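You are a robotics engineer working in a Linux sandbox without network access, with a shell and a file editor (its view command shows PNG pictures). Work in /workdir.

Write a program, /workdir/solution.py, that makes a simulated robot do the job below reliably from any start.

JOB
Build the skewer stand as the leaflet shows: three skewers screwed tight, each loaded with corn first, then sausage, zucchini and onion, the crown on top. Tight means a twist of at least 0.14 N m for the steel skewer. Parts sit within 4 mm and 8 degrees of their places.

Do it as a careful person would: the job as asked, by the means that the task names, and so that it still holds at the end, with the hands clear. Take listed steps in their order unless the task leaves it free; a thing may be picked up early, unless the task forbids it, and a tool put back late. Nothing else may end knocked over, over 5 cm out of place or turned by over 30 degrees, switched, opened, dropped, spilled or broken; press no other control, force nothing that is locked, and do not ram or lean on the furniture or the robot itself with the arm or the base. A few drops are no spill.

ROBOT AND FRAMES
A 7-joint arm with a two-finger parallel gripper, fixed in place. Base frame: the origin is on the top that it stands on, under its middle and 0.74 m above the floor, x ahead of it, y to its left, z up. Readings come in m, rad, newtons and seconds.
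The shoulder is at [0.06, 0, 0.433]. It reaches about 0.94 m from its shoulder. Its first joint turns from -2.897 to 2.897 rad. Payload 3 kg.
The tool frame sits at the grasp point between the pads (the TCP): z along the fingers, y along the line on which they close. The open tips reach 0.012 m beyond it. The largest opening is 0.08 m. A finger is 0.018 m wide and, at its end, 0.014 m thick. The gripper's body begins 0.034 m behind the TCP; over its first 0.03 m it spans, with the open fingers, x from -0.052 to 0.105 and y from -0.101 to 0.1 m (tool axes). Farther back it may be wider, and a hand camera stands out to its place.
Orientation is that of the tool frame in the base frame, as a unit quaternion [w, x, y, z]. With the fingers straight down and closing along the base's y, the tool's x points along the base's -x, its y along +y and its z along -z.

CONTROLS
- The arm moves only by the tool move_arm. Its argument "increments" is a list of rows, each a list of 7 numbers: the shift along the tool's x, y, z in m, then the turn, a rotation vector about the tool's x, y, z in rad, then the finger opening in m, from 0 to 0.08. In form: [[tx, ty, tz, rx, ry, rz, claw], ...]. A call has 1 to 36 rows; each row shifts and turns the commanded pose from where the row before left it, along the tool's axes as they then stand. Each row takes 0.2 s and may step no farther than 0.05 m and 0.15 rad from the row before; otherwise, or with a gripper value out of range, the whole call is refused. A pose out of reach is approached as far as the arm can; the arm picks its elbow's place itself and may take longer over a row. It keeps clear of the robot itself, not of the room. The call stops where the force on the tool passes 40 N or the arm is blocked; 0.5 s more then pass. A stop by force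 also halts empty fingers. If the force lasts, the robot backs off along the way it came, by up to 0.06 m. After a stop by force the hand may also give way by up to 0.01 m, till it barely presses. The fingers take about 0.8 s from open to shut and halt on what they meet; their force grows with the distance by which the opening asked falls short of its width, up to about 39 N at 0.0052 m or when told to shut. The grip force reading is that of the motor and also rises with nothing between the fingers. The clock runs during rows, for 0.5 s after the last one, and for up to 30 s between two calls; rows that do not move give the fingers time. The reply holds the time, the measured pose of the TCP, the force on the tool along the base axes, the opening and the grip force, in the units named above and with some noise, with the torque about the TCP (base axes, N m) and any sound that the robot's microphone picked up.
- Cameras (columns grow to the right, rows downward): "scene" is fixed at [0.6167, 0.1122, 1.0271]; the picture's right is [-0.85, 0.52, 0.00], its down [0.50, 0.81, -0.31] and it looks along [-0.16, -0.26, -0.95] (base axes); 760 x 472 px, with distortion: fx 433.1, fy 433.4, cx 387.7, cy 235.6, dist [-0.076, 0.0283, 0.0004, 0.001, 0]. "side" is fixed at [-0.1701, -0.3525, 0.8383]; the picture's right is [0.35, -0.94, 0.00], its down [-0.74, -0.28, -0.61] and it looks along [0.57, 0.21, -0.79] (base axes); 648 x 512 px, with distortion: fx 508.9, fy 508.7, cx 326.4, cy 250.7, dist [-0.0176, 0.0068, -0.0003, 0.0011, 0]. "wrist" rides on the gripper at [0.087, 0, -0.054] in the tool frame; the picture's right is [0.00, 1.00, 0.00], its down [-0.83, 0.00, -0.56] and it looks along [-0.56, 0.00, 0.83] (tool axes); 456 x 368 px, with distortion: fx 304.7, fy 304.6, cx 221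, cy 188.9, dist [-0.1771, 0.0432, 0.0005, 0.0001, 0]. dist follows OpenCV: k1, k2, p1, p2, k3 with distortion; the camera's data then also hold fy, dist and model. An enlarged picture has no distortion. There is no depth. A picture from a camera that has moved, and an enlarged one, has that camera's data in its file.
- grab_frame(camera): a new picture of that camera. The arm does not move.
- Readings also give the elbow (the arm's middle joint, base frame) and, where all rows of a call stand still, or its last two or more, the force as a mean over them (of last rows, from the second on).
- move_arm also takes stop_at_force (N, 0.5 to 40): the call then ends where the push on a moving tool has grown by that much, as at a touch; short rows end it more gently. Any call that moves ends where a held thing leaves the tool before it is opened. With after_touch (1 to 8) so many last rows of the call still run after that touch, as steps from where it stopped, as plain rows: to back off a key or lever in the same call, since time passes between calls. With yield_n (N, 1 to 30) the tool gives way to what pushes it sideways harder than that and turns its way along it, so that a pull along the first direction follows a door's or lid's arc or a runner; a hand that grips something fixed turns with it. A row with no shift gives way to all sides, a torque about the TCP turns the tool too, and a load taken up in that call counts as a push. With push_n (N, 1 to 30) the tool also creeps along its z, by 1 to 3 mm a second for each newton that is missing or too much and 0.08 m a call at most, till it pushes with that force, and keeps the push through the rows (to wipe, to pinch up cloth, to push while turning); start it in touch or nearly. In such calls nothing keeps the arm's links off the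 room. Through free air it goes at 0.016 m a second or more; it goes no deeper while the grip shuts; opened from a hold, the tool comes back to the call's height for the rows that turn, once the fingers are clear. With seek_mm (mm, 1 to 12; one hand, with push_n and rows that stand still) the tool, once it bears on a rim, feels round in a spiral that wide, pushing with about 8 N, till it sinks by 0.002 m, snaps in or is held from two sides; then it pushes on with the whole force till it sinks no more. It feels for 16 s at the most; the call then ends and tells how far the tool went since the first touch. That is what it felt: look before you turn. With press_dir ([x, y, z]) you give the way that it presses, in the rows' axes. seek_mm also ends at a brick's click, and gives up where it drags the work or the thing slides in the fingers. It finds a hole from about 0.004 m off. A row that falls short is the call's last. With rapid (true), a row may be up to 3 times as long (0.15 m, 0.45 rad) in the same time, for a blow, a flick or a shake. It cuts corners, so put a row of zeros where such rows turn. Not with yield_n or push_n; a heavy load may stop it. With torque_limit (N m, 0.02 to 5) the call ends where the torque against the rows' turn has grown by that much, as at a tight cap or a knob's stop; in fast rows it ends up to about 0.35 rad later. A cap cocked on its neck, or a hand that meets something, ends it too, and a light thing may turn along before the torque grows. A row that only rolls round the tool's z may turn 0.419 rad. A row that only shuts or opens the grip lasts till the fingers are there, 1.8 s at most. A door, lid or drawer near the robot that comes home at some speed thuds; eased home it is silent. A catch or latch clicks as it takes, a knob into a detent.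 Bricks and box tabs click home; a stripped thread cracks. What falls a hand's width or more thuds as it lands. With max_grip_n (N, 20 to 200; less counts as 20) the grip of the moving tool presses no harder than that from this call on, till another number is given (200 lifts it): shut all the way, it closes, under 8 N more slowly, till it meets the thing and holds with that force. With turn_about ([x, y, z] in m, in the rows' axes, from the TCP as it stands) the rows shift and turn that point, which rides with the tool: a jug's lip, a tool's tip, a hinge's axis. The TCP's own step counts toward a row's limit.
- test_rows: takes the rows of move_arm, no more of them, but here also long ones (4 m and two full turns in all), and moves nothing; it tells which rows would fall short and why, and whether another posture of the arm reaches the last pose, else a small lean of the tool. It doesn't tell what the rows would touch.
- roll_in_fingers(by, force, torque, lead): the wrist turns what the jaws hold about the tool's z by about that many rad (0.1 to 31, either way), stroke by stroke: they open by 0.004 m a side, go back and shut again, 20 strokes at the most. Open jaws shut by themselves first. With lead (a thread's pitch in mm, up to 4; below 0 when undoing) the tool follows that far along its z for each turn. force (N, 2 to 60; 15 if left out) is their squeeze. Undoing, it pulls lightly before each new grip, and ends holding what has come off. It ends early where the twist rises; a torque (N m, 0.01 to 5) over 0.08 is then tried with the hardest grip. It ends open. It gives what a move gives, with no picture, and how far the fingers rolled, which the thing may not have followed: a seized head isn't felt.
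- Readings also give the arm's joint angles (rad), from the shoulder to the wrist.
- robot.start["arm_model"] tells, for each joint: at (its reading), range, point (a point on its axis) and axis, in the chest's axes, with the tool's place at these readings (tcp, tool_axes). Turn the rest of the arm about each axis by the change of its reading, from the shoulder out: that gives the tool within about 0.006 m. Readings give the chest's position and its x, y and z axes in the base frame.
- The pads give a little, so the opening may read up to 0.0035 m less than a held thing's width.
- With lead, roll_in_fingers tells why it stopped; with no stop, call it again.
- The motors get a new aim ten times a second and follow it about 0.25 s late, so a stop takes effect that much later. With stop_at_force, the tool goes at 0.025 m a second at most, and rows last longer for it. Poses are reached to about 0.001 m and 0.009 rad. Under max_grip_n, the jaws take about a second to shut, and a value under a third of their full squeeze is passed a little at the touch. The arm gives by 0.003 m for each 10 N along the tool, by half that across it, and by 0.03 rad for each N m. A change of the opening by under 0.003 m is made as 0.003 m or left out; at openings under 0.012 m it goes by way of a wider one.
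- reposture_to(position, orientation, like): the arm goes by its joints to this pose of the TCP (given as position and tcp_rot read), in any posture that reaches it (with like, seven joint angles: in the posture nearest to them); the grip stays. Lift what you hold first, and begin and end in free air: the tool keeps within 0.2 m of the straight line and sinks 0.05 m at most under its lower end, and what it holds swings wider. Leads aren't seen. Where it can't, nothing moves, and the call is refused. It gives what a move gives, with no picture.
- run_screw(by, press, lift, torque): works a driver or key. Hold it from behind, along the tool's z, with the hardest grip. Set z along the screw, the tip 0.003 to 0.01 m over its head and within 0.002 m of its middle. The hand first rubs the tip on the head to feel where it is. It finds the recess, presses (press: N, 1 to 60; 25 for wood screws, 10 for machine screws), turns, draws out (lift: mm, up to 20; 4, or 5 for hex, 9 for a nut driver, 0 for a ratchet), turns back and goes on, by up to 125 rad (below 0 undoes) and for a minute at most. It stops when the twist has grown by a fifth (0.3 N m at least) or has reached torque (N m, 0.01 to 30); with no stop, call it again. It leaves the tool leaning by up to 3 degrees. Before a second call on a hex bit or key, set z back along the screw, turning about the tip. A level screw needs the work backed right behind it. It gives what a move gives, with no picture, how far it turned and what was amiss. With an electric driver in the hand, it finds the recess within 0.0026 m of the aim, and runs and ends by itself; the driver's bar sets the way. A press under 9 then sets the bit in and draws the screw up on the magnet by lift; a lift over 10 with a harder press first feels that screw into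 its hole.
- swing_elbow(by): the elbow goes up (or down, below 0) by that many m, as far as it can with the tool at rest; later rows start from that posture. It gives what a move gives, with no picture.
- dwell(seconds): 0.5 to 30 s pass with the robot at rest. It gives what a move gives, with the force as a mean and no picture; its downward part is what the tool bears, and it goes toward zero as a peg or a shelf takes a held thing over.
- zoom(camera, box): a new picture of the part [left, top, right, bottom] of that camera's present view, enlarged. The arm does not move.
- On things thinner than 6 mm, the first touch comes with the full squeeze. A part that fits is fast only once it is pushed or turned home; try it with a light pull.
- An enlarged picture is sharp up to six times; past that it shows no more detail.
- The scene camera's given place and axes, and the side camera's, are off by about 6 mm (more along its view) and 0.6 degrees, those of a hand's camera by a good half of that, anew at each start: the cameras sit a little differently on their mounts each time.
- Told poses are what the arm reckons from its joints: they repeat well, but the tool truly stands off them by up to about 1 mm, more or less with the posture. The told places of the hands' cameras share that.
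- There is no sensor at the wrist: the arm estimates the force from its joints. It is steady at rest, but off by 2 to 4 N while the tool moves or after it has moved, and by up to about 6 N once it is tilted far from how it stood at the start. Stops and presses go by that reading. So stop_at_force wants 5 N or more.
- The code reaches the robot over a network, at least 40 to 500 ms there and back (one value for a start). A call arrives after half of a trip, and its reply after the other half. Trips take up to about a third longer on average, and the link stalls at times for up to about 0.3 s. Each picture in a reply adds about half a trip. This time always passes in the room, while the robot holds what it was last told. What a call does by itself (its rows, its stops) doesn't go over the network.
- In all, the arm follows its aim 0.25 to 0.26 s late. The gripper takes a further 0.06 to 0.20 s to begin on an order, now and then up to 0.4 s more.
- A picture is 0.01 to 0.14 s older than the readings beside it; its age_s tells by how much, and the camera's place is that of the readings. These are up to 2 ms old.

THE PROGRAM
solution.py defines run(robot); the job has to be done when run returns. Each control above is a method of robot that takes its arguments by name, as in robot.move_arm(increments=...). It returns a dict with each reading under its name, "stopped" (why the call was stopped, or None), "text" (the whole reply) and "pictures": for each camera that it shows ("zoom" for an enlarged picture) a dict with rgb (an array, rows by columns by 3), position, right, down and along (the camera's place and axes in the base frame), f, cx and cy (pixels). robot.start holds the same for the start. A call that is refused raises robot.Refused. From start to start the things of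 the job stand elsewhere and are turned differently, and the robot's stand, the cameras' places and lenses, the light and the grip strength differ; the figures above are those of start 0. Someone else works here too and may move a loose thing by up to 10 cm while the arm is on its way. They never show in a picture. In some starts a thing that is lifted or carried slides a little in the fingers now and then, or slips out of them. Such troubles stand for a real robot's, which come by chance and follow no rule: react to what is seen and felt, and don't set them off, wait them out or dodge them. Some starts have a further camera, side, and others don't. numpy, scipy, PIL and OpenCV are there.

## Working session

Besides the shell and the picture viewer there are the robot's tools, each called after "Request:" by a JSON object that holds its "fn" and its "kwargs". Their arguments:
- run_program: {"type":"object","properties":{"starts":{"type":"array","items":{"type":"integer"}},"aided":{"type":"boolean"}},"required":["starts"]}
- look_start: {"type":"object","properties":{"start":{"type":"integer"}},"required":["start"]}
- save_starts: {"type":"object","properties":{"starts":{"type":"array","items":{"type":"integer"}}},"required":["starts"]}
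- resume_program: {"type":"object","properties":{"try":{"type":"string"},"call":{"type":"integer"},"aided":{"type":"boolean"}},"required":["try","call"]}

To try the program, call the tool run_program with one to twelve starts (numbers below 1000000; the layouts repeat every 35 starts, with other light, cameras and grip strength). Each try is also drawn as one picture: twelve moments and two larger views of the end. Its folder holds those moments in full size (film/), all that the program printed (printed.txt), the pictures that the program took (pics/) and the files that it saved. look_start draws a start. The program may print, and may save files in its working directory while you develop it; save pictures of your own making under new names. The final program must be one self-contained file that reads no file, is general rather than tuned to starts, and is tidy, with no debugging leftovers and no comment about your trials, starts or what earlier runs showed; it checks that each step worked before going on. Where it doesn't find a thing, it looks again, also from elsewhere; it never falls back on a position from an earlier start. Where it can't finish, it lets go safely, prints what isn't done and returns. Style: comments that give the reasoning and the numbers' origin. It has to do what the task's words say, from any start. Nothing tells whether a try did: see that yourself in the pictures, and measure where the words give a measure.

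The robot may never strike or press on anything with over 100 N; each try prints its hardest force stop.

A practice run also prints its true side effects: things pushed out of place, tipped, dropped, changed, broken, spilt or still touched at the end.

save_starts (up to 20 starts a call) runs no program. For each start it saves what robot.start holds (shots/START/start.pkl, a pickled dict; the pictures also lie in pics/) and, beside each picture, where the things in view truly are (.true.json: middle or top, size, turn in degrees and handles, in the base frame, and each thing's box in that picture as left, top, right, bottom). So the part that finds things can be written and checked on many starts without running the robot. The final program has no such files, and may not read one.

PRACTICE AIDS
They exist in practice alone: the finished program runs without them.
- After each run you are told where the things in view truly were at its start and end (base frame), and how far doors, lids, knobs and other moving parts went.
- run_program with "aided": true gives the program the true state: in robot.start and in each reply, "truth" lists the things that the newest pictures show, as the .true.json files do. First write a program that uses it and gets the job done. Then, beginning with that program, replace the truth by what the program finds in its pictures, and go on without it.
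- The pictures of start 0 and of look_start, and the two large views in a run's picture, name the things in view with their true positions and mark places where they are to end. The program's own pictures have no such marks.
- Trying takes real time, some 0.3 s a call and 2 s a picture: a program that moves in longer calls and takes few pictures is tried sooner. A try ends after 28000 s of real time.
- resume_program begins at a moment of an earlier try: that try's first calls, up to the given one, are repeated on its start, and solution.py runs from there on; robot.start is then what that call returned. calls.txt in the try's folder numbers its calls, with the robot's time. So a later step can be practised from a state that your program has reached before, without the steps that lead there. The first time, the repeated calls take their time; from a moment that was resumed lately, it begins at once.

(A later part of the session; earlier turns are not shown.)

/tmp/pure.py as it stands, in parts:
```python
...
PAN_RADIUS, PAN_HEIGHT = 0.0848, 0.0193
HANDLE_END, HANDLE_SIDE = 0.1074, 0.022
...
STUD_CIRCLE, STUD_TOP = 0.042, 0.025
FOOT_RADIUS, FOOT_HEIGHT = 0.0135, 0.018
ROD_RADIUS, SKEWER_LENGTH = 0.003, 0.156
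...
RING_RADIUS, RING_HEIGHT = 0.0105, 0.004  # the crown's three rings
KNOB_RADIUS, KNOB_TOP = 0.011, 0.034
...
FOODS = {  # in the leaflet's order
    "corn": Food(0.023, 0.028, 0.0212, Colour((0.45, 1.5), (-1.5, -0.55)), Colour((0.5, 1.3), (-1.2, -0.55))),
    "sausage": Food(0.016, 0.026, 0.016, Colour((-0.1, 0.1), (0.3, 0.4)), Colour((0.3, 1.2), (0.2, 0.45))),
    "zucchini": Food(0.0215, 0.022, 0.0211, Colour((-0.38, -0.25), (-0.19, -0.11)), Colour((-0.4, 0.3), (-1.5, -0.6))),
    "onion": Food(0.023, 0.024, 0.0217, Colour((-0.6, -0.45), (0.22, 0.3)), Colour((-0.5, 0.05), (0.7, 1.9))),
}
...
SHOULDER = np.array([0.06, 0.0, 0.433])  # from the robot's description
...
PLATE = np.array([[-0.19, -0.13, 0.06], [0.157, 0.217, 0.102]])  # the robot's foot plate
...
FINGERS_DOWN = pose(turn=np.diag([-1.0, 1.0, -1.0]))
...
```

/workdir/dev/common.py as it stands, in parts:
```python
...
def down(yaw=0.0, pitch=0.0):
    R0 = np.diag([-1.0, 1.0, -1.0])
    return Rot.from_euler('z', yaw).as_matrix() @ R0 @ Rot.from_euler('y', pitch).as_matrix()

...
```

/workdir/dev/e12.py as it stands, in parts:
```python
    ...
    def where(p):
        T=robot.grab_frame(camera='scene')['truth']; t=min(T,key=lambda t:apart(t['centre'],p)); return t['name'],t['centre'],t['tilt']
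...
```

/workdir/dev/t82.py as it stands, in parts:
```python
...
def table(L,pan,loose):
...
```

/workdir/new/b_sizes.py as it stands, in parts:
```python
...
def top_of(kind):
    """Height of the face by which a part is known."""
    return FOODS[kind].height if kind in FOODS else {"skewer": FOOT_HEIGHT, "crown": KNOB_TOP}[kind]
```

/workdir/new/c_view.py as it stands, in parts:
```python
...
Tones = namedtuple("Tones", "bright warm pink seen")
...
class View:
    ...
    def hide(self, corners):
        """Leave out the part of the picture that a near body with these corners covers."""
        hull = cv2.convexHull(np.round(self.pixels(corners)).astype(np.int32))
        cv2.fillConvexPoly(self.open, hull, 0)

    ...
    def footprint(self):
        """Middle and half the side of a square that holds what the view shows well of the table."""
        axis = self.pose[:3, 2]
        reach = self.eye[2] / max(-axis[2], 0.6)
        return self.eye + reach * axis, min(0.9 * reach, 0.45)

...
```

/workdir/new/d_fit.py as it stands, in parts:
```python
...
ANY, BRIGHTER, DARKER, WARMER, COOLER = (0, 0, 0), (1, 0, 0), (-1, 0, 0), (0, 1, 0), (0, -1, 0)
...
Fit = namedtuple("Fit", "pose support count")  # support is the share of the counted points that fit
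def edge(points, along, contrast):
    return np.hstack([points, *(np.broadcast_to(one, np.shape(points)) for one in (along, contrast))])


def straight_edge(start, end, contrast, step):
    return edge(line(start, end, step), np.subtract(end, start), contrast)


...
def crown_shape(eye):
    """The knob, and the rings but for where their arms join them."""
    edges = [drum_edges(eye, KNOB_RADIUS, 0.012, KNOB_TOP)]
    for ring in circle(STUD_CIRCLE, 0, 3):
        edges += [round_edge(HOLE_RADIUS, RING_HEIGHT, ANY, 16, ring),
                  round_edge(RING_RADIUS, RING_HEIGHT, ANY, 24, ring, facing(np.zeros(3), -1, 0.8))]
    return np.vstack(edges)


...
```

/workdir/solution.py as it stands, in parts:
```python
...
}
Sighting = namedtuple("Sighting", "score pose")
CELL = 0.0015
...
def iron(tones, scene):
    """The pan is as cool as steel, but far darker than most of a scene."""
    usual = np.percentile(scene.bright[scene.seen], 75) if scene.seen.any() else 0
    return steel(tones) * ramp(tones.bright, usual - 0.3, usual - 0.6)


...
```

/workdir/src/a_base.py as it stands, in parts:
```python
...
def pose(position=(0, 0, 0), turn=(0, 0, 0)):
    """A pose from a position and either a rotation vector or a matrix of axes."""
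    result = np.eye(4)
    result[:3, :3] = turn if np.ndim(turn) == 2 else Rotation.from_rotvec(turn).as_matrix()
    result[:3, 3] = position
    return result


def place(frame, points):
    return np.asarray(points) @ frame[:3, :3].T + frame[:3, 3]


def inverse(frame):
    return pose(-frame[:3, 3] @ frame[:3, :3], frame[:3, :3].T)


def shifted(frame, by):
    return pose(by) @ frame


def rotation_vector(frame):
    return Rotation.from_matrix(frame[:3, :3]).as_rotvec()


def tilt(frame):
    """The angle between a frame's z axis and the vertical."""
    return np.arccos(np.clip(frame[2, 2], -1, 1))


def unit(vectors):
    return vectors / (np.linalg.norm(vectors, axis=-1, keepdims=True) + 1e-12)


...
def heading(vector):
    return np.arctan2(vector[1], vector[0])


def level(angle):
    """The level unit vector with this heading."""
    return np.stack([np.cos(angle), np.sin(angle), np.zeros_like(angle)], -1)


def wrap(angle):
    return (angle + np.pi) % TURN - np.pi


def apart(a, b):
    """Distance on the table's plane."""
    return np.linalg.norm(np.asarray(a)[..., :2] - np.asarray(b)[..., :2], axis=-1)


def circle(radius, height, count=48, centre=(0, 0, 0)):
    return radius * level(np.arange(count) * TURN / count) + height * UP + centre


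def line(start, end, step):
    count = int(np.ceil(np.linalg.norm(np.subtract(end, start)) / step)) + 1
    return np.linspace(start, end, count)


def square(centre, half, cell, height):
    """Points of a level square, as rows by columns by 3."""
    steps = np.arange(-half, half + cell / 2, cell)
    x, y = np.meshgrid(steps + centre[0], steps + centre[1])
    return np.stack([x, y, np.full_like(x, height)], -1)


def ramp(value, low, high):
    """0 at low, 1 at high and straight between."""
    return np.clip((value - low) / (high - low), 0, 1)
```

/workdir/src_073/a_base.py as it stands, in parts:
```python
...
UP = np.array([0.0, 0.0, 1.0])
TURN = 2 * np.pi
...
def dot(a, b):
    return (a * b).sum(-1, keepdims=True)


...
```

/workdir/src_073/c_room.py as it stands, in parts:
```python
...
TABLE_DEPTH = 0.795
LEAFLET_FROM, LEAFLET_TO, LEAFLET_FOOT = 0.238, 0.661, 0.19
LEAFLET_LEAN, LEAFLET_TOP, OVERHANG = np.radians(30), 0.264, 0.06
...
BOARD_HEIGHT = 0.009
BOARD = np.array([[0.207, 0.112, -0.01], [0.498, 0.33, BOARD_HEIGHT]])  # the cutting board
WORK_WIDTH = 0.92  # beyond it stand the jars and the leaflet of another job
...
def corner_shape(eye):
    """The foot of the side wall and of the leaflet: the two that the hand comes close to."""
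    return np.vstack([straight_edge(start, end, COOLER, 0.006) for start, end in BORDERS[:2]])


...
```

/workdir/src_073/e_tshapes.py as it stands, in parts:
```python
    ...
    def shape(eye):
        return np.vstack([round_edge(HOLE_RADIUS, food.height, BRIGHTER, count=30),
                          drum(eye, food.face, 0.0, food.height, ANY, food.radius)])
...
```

```bash
cd /workdir; sed -i 's/facing(np.zeros(3), -1, 0.8))/facing(np.zeros(3), -1, 0.7))/' new/d_fit.py
cat > new/e_spot.py <<'E'


# ------------------------------------------------------------------------------------- spotting parts

# A view is read on a level square at the height of a part's top. There the part has its true size
# and is round, wherever it appears in the picture.
CELL = 0.0015  # a pixel, seen from 0.45
Sighting = namedtuple("Sighting", "score pose")


def ring_mean(layer, inner, outer, cell=CELL):
    """For each cell of a square, the layer's mean over a ring round it."""
    distance = apart(square((0, 0), np.ceil(outer / cell) * cell, cell, 0), (0, 0))
    kernel = ramp(distance, outer + cell / 2, outer - cell / 2)
    if inner:
        kernel *= ramp(distance, inner - cell / 2, inner + cell / 2)
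    return cv2.filter2D(layer.astype(np.float32), -1, kernel / kernel.sum(), borderType=cv2.BORDER_CONSTANT)


def summits(score, points, least, spacing, cell=CELL):
    """The scores and places where a score peaks above least, best first."""
    size = 2 * int(spacing / cell) + 1
    score = score.astype(np.float32)
    tops = (score >= cv2.dilate(score, np.ones((size, size)))) & (score > least)
    return sorted(zip(score[tops], points[tops]), key=lambda top: -top[0])


def likeness(tones, colour):
    """How well tones fit a colour: 1 within its ranges, and falling off as far as the grain spreads."""
    warm = tones.warm - tones.warm.clip(*colour.warm)
    pink = tones.pink - tones.pink.clip(*colour.pink)
    return tones.seen * np.exp(-0.5 * ((warm / 0.19) ** 2 + (pink / 0.115) ** 2))


def steel(tones):
    """Bare metal mirrors the ceiling, so it is far cooler than wood."""
    return tones.seen * ramp(tones.warm, -0.25, -0.45)


def iron(tones, scene):
    """The pan is as cool as steel, but far darker than most of a scene."""
    usual = np.percentile(scene.bright[scene.seen], 75) if scene.seen.any() else 0
    return steel(tones) * ramp(tones.bright, usual - 0.3, usual - 0.6)


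def spot_slices(kind, view, centre, half):
    """Slices lying flat: a disc of the cut face's colour with a dark hole, which jar lids lack."""
    food = FOODS[kind]
    inner = 0.014 if kind == "corn" else 0.006  # corn has a pale core
    outer, height = food.radius - 0.004, food.height + BOARD_HEIGHT / 2  # on the table or on the board
    points = square(centre, half, CELL, height)
    tones = view.tones(points)
    hole = ring_mean(tones.bright, 0.006, 0.009) - ring_mean(tones.bright, 0, 0.003)
    score = ring_mean(likeness(tones, food.cut), inner, outer) * hole.clip(0, 1)
    for _, point in summits(score, points, 0.08, 0.012):
        # Edges and print pass that test on average; a slice passes it on all of eight sides.
        middle, rim, face = (view.tones(circle(radius, 0, count, point))
                             for radius, count in ((0.002, 8), (0.0075, 32), ((inner + outer) / 2, 32)))
        depth = rim.bright.reshape(8, -1).mean(1).min() - middle.bright.mean()
        sides = np.sort(likeness(face, food.cut).reshape(8, -1).mean(1))
        value = rim.seen.all() * ramp(depth, 0.03, 0.25) * (sides.mean() + sides[1]) / 2
        yield Sighting(value, pose(point - height * UP))


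def spot_skewers(view, centre, half):
    """Standing skewers: the foot's top is a small cool disc, not as pink as onion, with wood all round."""
    points = square(centre, half, CELL, FOOT_HEIGHT)
    tones = view.tones(points)
    step = ring_mean(tones.warm, 0.016, 0.021) - ring_mean(tones.warm, 0.005, 0.012)
    score = ring_mean(steel(tones), 0.005, 0.012) * ramp(step, 0.1, 0.7)
    score *= ramp(ring_mean(steel(tones), 0.017, 0.022), 0.5, 0.15)
    score *= ramp(ring_mean(tones.pink, 0.005, 0.012), 0.4, 0.25) * (ring_mean(tones.seen, 0, 0.018) > 0.9)
    for value, point in summits(score, points, 0.2, 0.015):
        yield Sighting(value, pose(point - FOOT_HEIGHT * UP))


def spot_crown(view, centre, half):
    """A red knob with three steel arms. A sausage is less pink, an onion's skin pinker and cooler."""
    points = square(centre, half, CELL, 0.03)
    tones = view.tones(points)
    red = tones.seen * ramp(tones.pink, 0.35, 0.52) * ramp(tones.pink - tones.warm, 0.9, 0.68)
    score = ring_mean(red, 0, 0.007) - ring_mean(red, 0.016, 0.022)
    angles = np.radians(np.arange(0, 360, 3))
    spokes = level(angles)[:, None] * np.linspace(0.018, 0.036, 8)[:, None]
    for _, point in summits(score, points, 0.3, 0.015):
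        around = view.tones(spokes + [*point[:2], RING_HEIGHT])
        arms = (steel(around) + 0.4 * ~around.seen).mean(1).reshape(3, -1).mean(0)
        contrast = arms - np.roll(arms, len(arms) // 2)  # against the gaps between the arms
        contrast = (contrast + np.roll(contrast, 1) + np.roll(contrast, -1)) / 3
        yield Sighting(contrast.max(), pose([*point[:2], 0], angles[contrast.argmax()] * UP))


def spot_pan(view, centre, half):
    """A large, dark, colourless disc with a handle."""
    cell = 2 * CELL
    points = square(centre, half, cell, PAN_HEIGHT)
    tones = view.tones(points)
    dark = iron(tones, tones)
    score = ring_mean(dark, 0.068, 0.082, cell) - ring_mean(dark, 0.089, 0.103, cell)
    angles = np.radians(np.arange(0, 360, 2))
    handle = np.array(list(product(np.linspace(0.09, 0.104, 4), np.linspace(-0.018, 0.018, 9), [-0.003])))
    for value, point in summits(score, points, 0.45, 0.05, cell):
        handles = np.array([place(pose(point, angle * UP), handle) for angle in angles])
        match = iron(view.tones(handles), tones).mean(1)
        yield Sighting(value * match.max(), pose(point - PAN_HEIGHT * UP, angles[match.argmax()] * UP))


SPOTTERS = {"pan": spot_pan, "skewer": spot_skewers, "crown": spot_crown,
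            **{kind: partial(spot_slices, kind) for kind in FOODS}}


def spot(view, kind, centre, half, least=0.3):
    """Upright parts of a kind that the view shows in a square round a place, best first."""
    found = (one for one in SPOTTERS[kind](view, centre, half) if one.score >= least)
    return sorted(found, key=lambda one: -one.score)


def spot_askew(view, kind, room):
    """Middles of what may be a fallen part: a patch of a slice's skin, or a foot of steel."""
    cell, radius = 2 * CELL, FOODS[kind].radius if kind in FOODS else FOOT_RADIUS
    points = square(*view.footprint(), cell, radius)
    tones = view.tones(points)
    layer = likeness(tones, FOODS[kind].skin) if kind in FOODS else steel(tones) * (1 - iron(tones, tones))
    score = ring_mean(layer, 0, radius, cell) - 2 * ring_mean(layer, radius + 0.006, radius + 0.012, cell)
    return [point for _, point in summits(score, points, 0.2, 0.03, cell)
            if room.shows(view.eye, point) and (kind in FOODS or room.shows_steel(point))
            and room.distance(line(point, point + 0.05 * UP, 0.05)).min() > 0.012]


def slice_match(food, view, middles, axes):
    """For guessed poses of a slice: how much of it a view would show, and how much of that fits."""
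    outward = np.tile(circle(1, 0, 18), (4, 1))
    steps = np.repeat([[-3], [-1], [1], [3]], 18, 0)
    # Four rings on the skin and two on each face; all these points stand for about the same area.
    skin = food.radius * outward + steps / 8 * food.height * UP
    faces = food.radius * (0.55 + 0.1 * abs(steps)) * outward + np.sign(steps) * food.height / 2 * UP
    points = np.vstack([skin, faces]) @ axes + middles
    normals = np.vstack([outward, np.sign(steps) * UP]) @ axes
    tones = view.tones(points)
    area = tones.seen * dot(unit(view.eye - points), normals)[..., 0].clip(0)
    on_skin = np.arange(points.shape[1]) < len(skin)
    match = np.where(on_skin, likeness(tones, food.skin), likeness(tones, food.cut))
    return area.sum(1), (area * match).sum(1)


def skewer_match(room, view, middles, axes):
    """The same for a toppled skewer: its upper side is cooler or brighter than what lies on both sides."""
    heights = np.r_[np.repeat([0.004, 0.014], 3), np.linspace(0.026, 0.15, 16)][:, None]
    offsets = np.r_[[-0.006, 0, 0.006] * 2, np.zeros(16)][:, None]  # six points on the foot, then the rod
    radii = np.where(heights < FOOT_HEIGHT, FOOT_RADIUS, ROD_RADIUS)
    points = middles + (heights - FOOT_HEIGHT / 2) * axes[:, 2:]
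    across = unit(np.cross(axes[:, 2:], view.eye - middles))
    left, right = (view.tones(points + side * (radii + 0.0035) * across) for side in (-1, 1))
    inside = view.tones(points + offsets * across + 0.8 * radii * UP)
    step = np.maximum(np.minimum(left.warm, right.warm) - inside.warm,
                      0.5 * (inside.bright - np.maximum(left.bright, right.bright)))
    seen = left.seen & inside.seen & right.seen & room.shows_steel(points)
    return seen.sum(1), (seen * (points[..., 2] > 0) * ramp(step, 0, 0.3)).sum(1)


def fit_askew(kind, middle, views, room):
    """The pose of a slice or a skewer that may lie any way, from guesses ever closer round the best."""
    match = partial(slice_match, FOODS[kind]) if kind in FOODS else partial(skewer_match, room)
    neutral = 0.5 if kind in FOODS else 0.2  # a point that fits less than this counts against a guess
    best, random = np.tile([*middle, 0, 0], (20, 1)), np.random.default_rng(0)
    for shift, turn in zip((0.004, 0.005, 0.004, 0.003, 0.0015, 0.0007), (1.1, 0.4, 0.15, 0.07, 0.04, 0.02)):
        scatter = random.normal(size=(200, *best.shape)) * (shift, shift, shift, turn, turn)
        guesses = np.vstack([best, *(best + scatter)])
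        axes = Rotation.from_rotvec(np.pad(guesses[:, 3:], ((0, 0), (0, 1)))).as_matrix().transpose(0, 2, 1)
        shown, right = np.sum([match(view, guesses[:, None, :3], axes) for view in views], 0)
        order = np.argsort(neutral * shown - right)
        best, winner = guesses[order[:len(best)]], order[0]
    frame = pose(best[0, :3], axes[winner].T)
    if kind in FOODS and tilt(frame) > np.pi / 2:  # its faces are alike
        frame = frame @ FINGERS_DOWN
    return Fit(frame @ pose(-top_of(kind) / 2 * UP), right[winner] / max(shown[winner], 1), shown[winner])
E
cat > new/f_world.py <<'E'


# ------------------------------------------------------------------------------------------ clearance

# Twist is the hand's heading less that of the arm; at 0 the camera is on the robot's side. The arm's
# model allows -119 to 209 degrees, of which 14 at each end are kept in reserve.
TWIST_MIDDLE, TWIST_PLAY = np.radians(45), np.radians(150)
AMPLE = 0.03  # any wider gap is as good as this one


class Box:
    """A block in some frame's axes, with its edges rounded by a radius."""

    def __init__(self, low, high, frame=pose(), rounding=0.0):
        self.pose, self.rounding = frame @ pose(np.add(low, high) / 2), rounding
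        self.half = (np.subtract(high, low) / 2 - rounding).clip(0)
        self.corners = place(self.pose, np.unique(self.half * list(product((-1, 1), repeat=3)), axis=0))

    def distance_within(self, points):
        """Distance of points given in the block's own axes; below 0 inside."""
        beyond = abs(points) - self.half
        return np.linalg.norm(beyond.clip(0), axis=-1) + beyond.max(-1).clip(max=0) - self.rounding

    def distance(self, points):
        return self.distance_within(place(inverse(self.pose), points))

    def rim(self, step):
        """Points round the edge of the top."""
        corners = self.corners[[1, 5, 7, 3, 1]]
        return np.vstack([line(start, end, step) for start, end in zip(corners, corners[1:])])


def hand_boxes(opening):
    """The hand and wrist in tool axes; fingers and body as in the robot's description."""
    boxes = [
        Box((-0.022, -0.102, -0.10), (0.022, 0.102, -0.034), rounding=0.008),  # body
        Box((-0.053, -0.015, -0.083), (-0.02, 0.015, -0.045), rounding=0.003),  # cable socket
        Box((0.02, -0.005, -0.098), (0.085, 0.005, -0.071)),  # camera stalk
        Box((-0.013,) * 3, (0.013,) * 3, pose((0.094, 0, -0.068), (0, -0.597, 0))),  # camera
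        Box((-0.044, -0.044, -0.156), (0.044, 0.044, -0.104), rounding=0.026),  # last link
        Box((-0.03, -0.094, -0.145), (0.03, 0, -0.10), rounding=0.02),  # its grip
        Box((-0.007, 0.03, -0.128), (0.007, 0.098, -0.09), rounding=0.007),  # the cable
        Box((-0.046, -0.046, -0.30), (0.046, 0.046, -0.11), rounding=0.046),  # its motor
    ]
    for side in (pose(), pose(turn=np.pi * UP)):
        boxes.append(Box((-0.009, opening / 2, -0.012), (0.009, opening / 2 + 0.014, 0.012), side))
        boxes.append(Box((-0.011, opening / 2, -0.037), (0.011, opening / 2 + 0.027, -0.012), side))
    return boxes


def drums(kind):
    """A part as upright cylinders: the middle of each one's underside, its radius and its height."""
    middle = np.zeros(3)
    if kind in FOODS:
        return [(middle, FOODS[kind].radius, FOODS[kind].height)]
    if kind == "skewer":
        return [(middle, FOOT_RADIUS, FOOT_HEIGHT), (middle, ROD_RADIUS, SKEWER_LENGTH)]
    if kind == "pan":
        corners = [(HANDLE_END - 0.01, side * (HANDLE_SIDE - 0.01), 0) for side in (-1, 1)]
        return [(middle, PAN_RADIUS, PAN_HEIGHT),
                *((corner, 0.011, PAN_HEIGHT) for corner in corners),
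                *((stud, ROD_RADIUS, STUD_TOP) for stud in -circle(STUD_CIRCLE, 0, 3))]
    return [(middle, KNOB_RADIUS, KNOB_TOP),
            *((ring, RING_RADIUS, RING_HEIGHT) for ring in circle(STUD_CIRCLE, 0, 3)),
            *((arm, 0.007, 2 * RING_HEIGHT) for arm in circle(STUD_CIRCLE / 2, 0, 3))]


def part_boxes(kind, frame):
    return [Box((-radius, -radius, 0), (radius, radius, height), frame @ pose(middle),
                rounding=min(radius, height) / 2.5) for middle, radius, height in drums(kind)]


@cache
def part_points(kind):
    """Points on a part's surface, 0.012 apart at most, so that no finger fits between."""
    return np.vstack([circle(radius, z, 3 + int(radius / 0.002), middle)
                      for middle, radius, height in drums(kind) for z in line([0], [height], 0.012)[:, 0]])


def hide_part(view, kind, frame):
    """Leave a part out of a view, with 0.002 to spare for the error of its pose."""
    for middle, radius, height in drums(kind):
        rims = [circle(radius + 0.002, z, 12, middle) for z in (-0.001, height + 0.002)]
        view.hide(place(frame, np.vstack(rims)))


class Posture:
    """The arm's posture for each of some tool poses, with the elbow up or swung to the left.

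    The lengths are those of the arm's model. The forearm's own axis runs steeper than the line from
    elbow to wrist, by CRANK; the last joint lies OFFSET beside the wrist and HAND behind the TCP.
    """
    UPPER, FORE, CRANK, OFFSET, HAND = 0.3266, 0.3928, 0.212, 0.088, 0.207
    STRETCHED = UPPER + FORE

    def __init__(self, tools, swing=0.0):
        axis = tools[:, :3, 2]
        behind = tools[:, :3, 3] - self.HAND * axis
        hinge = unit(np.cross(UP, behind - SHOULDER))
        for _ in range(4):  # the wrist's place and its hinge depend on each other
            aside = unit(np.cross(hinge, axis))
            wrist = behind + self.OFFSET * aside
            span = np.linalg.norm(wrist - SHOULDER, axis=1, keepdims=True)
            out, left = (wrist - SHOULDER) / span, unit(np.cross(UP, wrist - SHOULDER))
            above = np.cos(swing) * np.cross(out, left) + np.sin(swing) * left
            left = np.cross(above, out)
            cosine = (span ** 2 + self.FORE ** 2 - self.UPPER ** 2) / (2 * span * self.FORE)
            bend = np.arccos(cosine.clip(-1, 1))
            forearm = np.cos(bend + self.CRANK) * out - np.sin(bend + self.CRANK) * above
            # Where forearm and tool are nearly in line, the elbow gives way instead of the hinge.
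            across = np.cross(forearm, axis)
            hinge = unit(across * np.sign(dot(across, left)) + 0.25 * left)
        self.wrist, self.span = wrist, span[:, 0]
        self.wrist_bend = np.arctan2(dot(across, hinge), dot(forearm, axis))[:, 0]
        self.twist = np.arctan2(-dot(tools[:, :3, 0], hinge), dot(tools[:, :3, 0], aside))[:, 0]

        # The links as balls. The forearm bulges to the left; rather than bend the wrist backward,
        # the arm may roll that bulge round the tool's axis.
        elbow = wrist - self.FORE * (np.cos(bend) * out - np.sin(bend) * above)
        balls = [(wrist - back * forearm + side * hinge, 0.05)
                 for back, side in product((0, 0.08, 0.16), (0, 0.04, 0.08))]
        for roll in np.outer((-1.9, -1.3, -0.65, 0.65, 1.3, 1.9), ramp(self.wrist_bend, 0.15, -0.2)):
            bulge = Rotation.from_rotvec(roll[:, None] * axis).apply(wrist + 0.08 * hinge - behind)
            balls.append((behind + bulge, 0.05))
        balls += [(wrist - back * forearm, 0.065) for back in (0.24, 0.32)]
        balls += [(elbow + side * left, 0.07) for side in (-0.05, 0.05)]
        self.balls = np.stack([centre for centre, _ in balls], 1)
        self.radii = np.array([radius for _, radius in balls])

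    def possible(self):
        """Whether the joints allow each pose: their ranges in the model, less a margin."""
        return ((self.span > 0.222) & (self.span < self.STRETCHED - 0.003) & (self.wrist_bend > -0.45)
                & (abs(wrap(self.twist - TWIST_MIDDLE)) < TWIST_PLAY))


def corner_gaps(distance, tools, boxes):
    """For each tool pose, the least of a distance over the rounded corners of these boxes."""
    corners = np.vstack([box.corners for box in boxes])
    rounding = np.concatenate([np.full(len(box.corners), box.rounding) for box in boxes])
    placed = corners @ tools[:, :3, :3].transpose(0, 2, 1) + tools[:, None, :3, 3]
    return (distance(placed) - rounding).min(1)


def narrowed(gaps, points, tools, boxes):
    """Each tool pose's gap, or the distance from its boxes to these points if that is less."""
    gaps, tree = gaps.copy(), cKDTree(points)
    for box in boxes:
        # Only points that could narrow the gap count, and none where the hand is deep in something.
        frames = tools @ box.pose
        reach = (np.linalg.norm(box.half) + box.rounding + gaps.clip(0)) * (gaps > -0.01)
        near = tree.query_ball_point(frames[:, :3, 3], reach, return_sorted=False)
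        owner = np.repeat(np.arange(len(tools)), [len(some) for some in near])
        offset = points[np.fromiter(chain(*near), int)] - frames[owner, :3, 3]
        local = np.einsum("ni,nij->nj", offset, frames[owner, :3, :3])
        np.minimum.at(gaps, owner, box.distance_within(local))
    return gaps


class Room:
    """What stands fast: blocks, and points on the thin things that could poke the hand's flat sides.

    Each of the three poses gives the table's axes as they fit the walls, the leaflet or the board.
    """

    def __init__(self, corner, leaflet, board):
        slope = pose((LEAFLET_FOOT, 0, 0), (0, -LEAFLET_LEAN, 0))
        length = LEAFLET_TOP / np.cos(LEAFLET_LEAN)
        self.corner, self.board, plate = corner, Box(*BOARD, board), Box(*PLATE)
        card = Box((-0.006, LEAFLET_FROM, 0), (0, LEAFLET_TO, length), leaflet @ slope)
        prop = Box((-0.13, LEAFLET_FROM + OVERHANG, 0), (0, LEAFLET_TO - OVERHANG, length), leaflet @ slope)
        self.screens = [card, prop, plate]
        self.fixtures = [
            card, prop,
            Box((-1, -1, -1), (2, 0, 2), corner),  # side wall
            Box((-1, -1, -1), (-0.005, 2, 2), corner),  # back wall
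            Box((-1, 0.3, 0.23), (0.03, 2, 2), corner),  # its window frame
            Box((-0.13, WORK_WIDTH, 0), (0, 2, length), corner @ slope),  # the other leaflet
            Box((0, WORK_WIDTH, 0), (0.52, 2, 0.13), corner),  # the jars
        ]
        self.stand = [plate, Box((-0.085, -0.085, -0.43), (0.085, 0.085, 0.1), pose(SHOULDER), 0.085)]
        inward, upward = (line([0], [end], 0.01)[:, 0] for end in (OVERHANG, length))
        card_ends = product([-0.002], [*LEAFLET_FROM + inward, *LEAFLET_TO - inward], upward)
        self.points = np.vstack([place(leaflet @ slope, list(card_ends)),
                                 *(plate.rim(0.012) - drop * UP for drop in (0, 0.04))])

    def distance(self, points, blocks=None):
        return np.min([block.distance(points) for block in blocks or self.fixtures + self.stand], 0)

    def headroom(self, points):
        """How far points are above the table or the cutting board."""
        return np.minimum(points[..., 2], self.board.distance(points))

    def past_board(self, points):
        """How far points lie beyond the board's edge, seen from above; below 0 on the board."""
        return (abs(place(inverse(self.board.pose), points)) - self.board.half)[..., :2].max(-1)

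    def flat(self, frame):
        """A part's pose, laid flat on the board or, at least half a foot's radius from it, on the table."""
        height = BOARD_HEIGHT * (self.past_board(frame[:3, 3]) < FOOT_RADIUS / 2)
        return pose((*frame[:2, 3], height), heading(frame[:3, 0]) * UP)

    def rests(self, kind, frame):
        """How a part seen about here may lie, the likeliest first: flat, or propped on the board's edge."""
        below = frame[:3, 3] * [1, 1, 0]
        flat, beyond = self.flat(frame), self.past_board(below)
        if kind not in FOODS or not FOOT_RADIUS / 2 < beyond < FOODS[kind].radius + 0.015:
            return [flat]
        radius, height = FOODS[kind].radius, FOODS[kind].height
        local, inner = place(inverse(self.board.pose), below), self.board.half - 0.01  # its corners are round
        outward = self.board.pose[:3, :3] @ unit((local - local.clip(-inner, inner)) * [1, 1, 0])
        # Propped up, its top face lies about 0.007 farther out than its underside.
        lean = np.arctan(BOARD_HEIGHT / (radius + np.clip(beyond - 0.007, 0, radius)))
        propped = pose(below + np.sin(lean) * (radius * UP - height * outward), lean * np.cross(UP, outward))
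        return [propped, flat] if beyond < radius + 0.003 else [flat, propped]

    def in_line(self, eye, point):
        """Whether neither the leaflet nor the plate lies between an eye and a point."""
        return self.distance(line(eye, point, 0.005), self.screens).min() > 0

    def on_table(self, point, margin):
        x, y, _ = place(inverse(self.corner), point)
        return margin < x < TABLE_DEPTH - margin and margin < y < WORK_WIDTH - margin

    def shows(self, eye, point, margin=0.01):
        """Whether something that an eye seems to see at a point can be a thing on the table."""
        return self.on_table(point, margin) and self.in_line(eye, point)

    def shows_steel(self, points):
        """Steel does not stand out against the cutting board, whose corners look like it."""
        return self.past_board(points) > 0.005

    def above_table(self, tools, boxes):
        """For each tool pose, whether the boxes clear table and board by more than the arm's error."""
        gaps = corner_gaps(self.headroom, tools, boxes).clip(max=0.002)
        return narrowed(gaps, self.board.rim(0.004), tools, boxes) > 0.0015

    def clearance(self, tools, boxes, points):
        """For each tool pose, the least gap from arm and boxes to the room or these points."""
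        gaps = corner_gaps(self.distance, tools, boxes).clip(max=AMPLE)
        points = np.vstack([points, self.points])
        tall = cKDTree(points[points[:, 2] > PLATE[1, 2] + 0.001])  # the arm itself never gets lower
        for swing in (-0.15, 0.3):  # on the way down the elbow drifts, mostly to the left
            arm = Posture(tools, swing)
            to_balls = np.minimum(self.distance(arm.balls, self.fixtures), tall.query(arm.balls)[0])
            gaps = np.minimum(gaps, (to_balls - arm.radii).min(1))
        return narrowed(gaps, points, tools, boxes)
E
cat > new/f_xroom.py <<'E'


# ----------------------------------------------------------------------------------- finding the room

BOARD_RIM = np.array(list(product(*BOARD.T[:2], [BOARD_HEIGHT])))[[0, 1, 3, 2, 0]]
BOARD_SIDES = list(zip(BOARD_RIM, BOARD_RIM[1:]))
# Where the table's wood ends at something pale, each with the wood on its left.
SIDE_WALL = (0.05, 0, 0), (TABLE_DEPTH - 0.02, 0, 0)
LEAFLET_BASE = (LEAFLET_FOOT, LEAFLET_TO, 0), (LEAFLET_FOOT, LEAFLET_FROM, 0)
BACK_WALL = (-0.005, 0.95, 0), (-0.005, 0.02, 0)


def mosaic(views, cell):
    """The table's plane within the arm's reach: each cell has the tones of the view most nearly above."""
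    points = square((0.3, 0.0), 0.95, cell, 0.0)
    nearest = np.full(points.shape[:2], np.inf)
    layers = np.zeros((3, *nearest.shape), np.float32)
    for view in views:
        tones = view.tones(points)
        distance = np.where(tones.seen, apart(points, view.eye), np.inf)
        layers = np.where(distance < nearest, tones[:3], layers)
        nearest = np.minimum(nearest, distance)
    return points, Tones(*layers, np.isfinite(nearest))


def wood_colour(views):
    """Warmth and pinkness of the table: the median of the bright, warm colours near the robot."""
    points, tones = mosaic(views, 0.01)
    near = tones.seen & (apart(points, (0, 0)) < 0.6)
    near &= tones.bright > np.percentile(tones.bright[near], 80) - 0.7
    near &= tones.warm > np.percentile(tones.warm[near], 35)
    return views[0].camera.wood + [np.median(tones.warm[near]), np.median(tones.pink[near])]


def find_corner(views):
    """The rough pose of the table's corner, from a search of all places and headings."""
    cell, half = 0.01, 100
    points, tones = mosaic(views, cell)
    wood = np.where(tones.seen, ramp(tones.warm, -0.3, 0.05) - 0.5, 0).astype(np.float32)
    wood[tones.warm > 0.55] = 0  # floor and cupboards are browner still and tell nothing
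    best_score, best = -np.inf, None
    for angle in np.radians(np.arange(0, 360, 2)):
        pattern = np.zeros((2 * half + 1,) * 2, np.float32)
        for start, end in (SIDE_WALL, LEAFLET_BASE, BACK_WALL, *BOARD_SIDES):
            left = level(heading(np.subtract(end, start)) + TURN / 4)
            for step in (-4, -3, -2, -1, 1, 2, 3, 4):
                strip = place(pose(turn=angle * UP), line(start, end, cell) + step * cell * left)
                column, row, _ = np.round(strip / cell).astype(int).T + half
                pattern[row, column] = np.sign(step)
        score = cv2.filter2D(wood, -1, pattern, borderType=cv2.BORDER_CONSTANT)
        if score.max() > best_score:
            best_score, best = score.max(), pose(points.reshape(-1, 3)[score.argmax()], angle * UP)
    return best


def corner_shape(_eye):
    """The foot of the side wall and of the leaflet: the two that the hand comes close to."""
    return np.vstack([straight_edge(start, end, COOLER, 0.006) for start, end in (SIDE_WALL, LEAFLET_BASE)])


def leaflet_shape(_eye):
    rise = LEAFLET_TOP * np.array([-np.tan(LEAFLET_LEAN), 0, 1])
    far, near = np.array(LEAFLET_BASE)
    return np.vstack([straight_edge(near, far, WARMER, 0.008),
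                      straight_edge(far, far + rise, DARKER, 0.004),
                      straight_edge(far + rise, near + rise, ANY, 0.008),
                      straight_edge(near + rise, near, DARKER, 0.004)])


def board_shape(_eye):
    return np.vstack([straight_edge(end, start, WARMER, 0.006) for start, end in BOARD_SIDES])


def find_room(views):
    """Leaflet and board stand square to the walls, but each is measured for itself."""
    rough = partial(fit, views=views, slack=0.002)  # they are seen from 0.5 or more
    corner = rough(corner_shape, find_corner(views), doubt=(0.01, 0.01, 0, 0, 0, 0.025), reach=0.03).pose
    leaflet = rough(leaflet_shape, corner, doubt=(0.005, 0.025, 0, 0, 0, 0.005), reach=0.06).pose
    board = rough(board_shape, corner, doubt=(0.012, 0.012, 0, 0, 0, 0.005), reach=0.03).pose
    return Room(corner, leaflet, board)
E
cat > new/g_arm.py <<'E'


# -------------------------------------------------------------------------------------------- the arm

TOUCH = 6.0  # N; by the robot's description, the force reading is off by up to 4 N in motion
MOST_ROWS = 36
Polar = namedtuple("Polar", "bearing radius height twist lean_x lean_y", defaults=(0, 0))


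def bearing(point):
    return heading(point - SHOULDER)


def polar(tool):
    """A tool pose in numbers that follow the arm's joints: round the shoulder, and from fingers down."""
    position, turn = tool[:3, 3], (tool @ FINGERS_DOWN)[:3, :3]
    _, _, z, w = Rotation.from_matrix(turn).as_quat()
    yaw = 2 * np.arctan2(z, w)
    lean = rotation_vector(pose(turn=-yaw * UP)[:3, :3] @ turn)
    twist = wrap(yaw - bearing(position) - TWIST_MIDDLE) + TWIST_MIDDLE
    return Polar(bearing(position), apart(position, SHOULDER), position[2], twist, *lean[:2])


def from_polar(angle, radius, height, twist, lean_x=0.0, lean_y=0.0):
    """With lean_y above 0 the hand leans away from its camera, which then looks more steeply down."""
    position = SHOULDER * [1, 1, 0] + radius * level(angle) + height * UP
    return pose(position, (angle + twist) * UP) @ pose(turn=(lean_x, lean_y, 0)) @ FINGERS_DOWN


def arc(start, end):
    """Poses from one to another, round the shoulder and within the last joint's range."""
    first, last = polar(start), polar(end)
    change = Polar(*np.subtract(last, first))
    length = np.linalg.norm([change.bearing * max(first.radius, last.radius), change.radius, change.height])
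    angle = abs(change.bearing + change.twist) + np.hypot(change.lean_x, change.lean_y)
    count = int(np.ceil(max(length / 0.045, angle / 0.135, 1e-9)))  # nine tenths of what a row allows
    return [from_polar(*numbers) for numbers in np.linspace(first, last, count + 1)[1:]]


def straight(start, end):
    """Poses from one to another, in steps just within what a row allows."""
    shift, turn = end[:3, 3] - start[:3, 3], rotation_vector(end @ inverse(start))
    count = int(np.ceil(max(np.linalg.norm(shift) / 0.049, np.linalg.norm(turn) / 0.148, 1e-9)))
    return [pose(start[:3, 3] + shift * share, pose(turn=turn * share)[:3, :3] @ start[:3, :3])
            for share in np.linspace(0, 1, count + 1)[1:]]


class Arm:
    """Moves are worked out from the measured pose, so that errors do not add up."""

    def __init__(self, robot):
        self.robot, self.reading = robot, robot.start
        self.opening = min(robot.start["opening"], WIDE_OPEN)  # what the next rows ask of the fingers

    @property
    def tool(self):
        w, x, y, z = self.reading["tcp_rot"]
        return pose(self.reading["position"], Rotation.from_quat([x, y, z, w]).as_matrix())

    def rows(self, poses, start=None, openings=None):
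        """The robot rounds each row to four decimals, so each row makes up for those before it."""
        reached, rows = self.tool if start is None else start, []
        for goal, opening in zip(poses, openings or repeat(self.opening)):
            step = inverse(reached) @ goal
            row = np.r_[step[:3, 3], rotation_vector(step), opening].round(4)
            reached = reached @ pose(row[:3], row[3:6])
            rows.append(row.tolist())
        return rows

    def still(self, count):
        return [[0.0] * 6 + [float(self.opening)]] * count

    def send(self, rows, **options):
        """Run rows; returns whether they ran to their end."""
        for first in range(0, len(rows), MOST_ROWS):
            self.reading = self.robot.move_arm(increments=rows[first:first + MOST_ROWS], **options)
            if self.reading["stopped"]:
                return False
        return True

    def follow(self, poses, rest=0, **options):
        """Go through these poses, then stand for some rows: a picture lags behind the readings."""
        steps = [step for start, end in zip([self.tool, *poses], poses) for step in straight(start, end)]
        return self.send(self.rows(steps) + self.still(rest), **options)

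    def steer(self, point, target):
        """Sink by 0.001 at a time, 0.004 at most, bringing a point of the tool over a target.

        The joints stick and slip by about 0.001 of the tool's way, so corrections at rest only hunt
        to and fro. In steady small steps the arm follows to 0.0002.
        """
        for count in range(4):
            off = (target - place(self.tool, point)) * [1, 1, 0]
            if count and np.linalg.norm(off) < 0.0003:
                break
            self.follow([shifted(self.tool, (0.7 if count else 1) * off - 0.001 * UP)])

    def sink(self, depth, gently=0.0):
        """Go straight down, the first stretch in steps of 0.001; returns whether nothing was touched."""
        stops = [*np.arange(0.001, min(gently, depth), 0.001), depth]
        return self.follow([shifted(self.tool, -stop * UP) for stop in stops], stop_at_force=TOUCH)

    def grip(self, opening, **options):
        self.opening = opening
        self.send(self.still(1), **options)

    def reaches(self, poses):
        """Ask the robot whether it can follow these poses."""
        picks = np.unique(np.linspace(0, len(poses) - 1, MOST_ROWS).astype(int))
        reply = self.robot.test_rows(increments=self.rows([poses[k] for k in picks]))
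        return "every row is in reach" in reply["text"]

    @property
    def winding(self):
        """How far the upper arm's two turning joints have run against each other."""
        return abs(self.reading["joint angles"][2])

    def lift_elbow(self):
        """The arm picks its elbow's place itself, but the plans reckon with an elbow that is up.

        Once the upper arm is wound by nearly a quarter turn, lifting would wind it further.
        """
        out = unit(Posture(self.tool[None]).wrist[0] - SHOULDER)
        left, elbow = unit(np.cross(UP, out)), self.reading["elbow"] - SHOULDER
        if abs(np.arctan2(elbow @ left, elbow @ np.cross(out, left))) > 0.2 and self.winding < 1.4:
            self.reading = self.robot.swing_elbow(by=0.1)

    def swing_to(self, goal):
        """Go by the joints into the posture with the elbow straight above the forearm.

        On long sweeps by rows the elbow drifts aside, towards the post of the robot's stand. The
        joint angles of that posture come from the arm's model.
        """
        x, y, z, w = Rotation.from_matrix(goal[:3, :3]).as_quat().tolist()
        angle, radius, _, twist, _, _ = map(float, polar(goal))
        self.reading = self.robot.reposture_to(position=goal[:3, 3].tolist(), orientation=[w, x, y, z],
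                                               like=[angle, 3 * (radius - 0.52), 0.0, 2.3, 0.0, 1.2, -twist])
        self.send(self.still(1))
E
```

```text
(no output)
```

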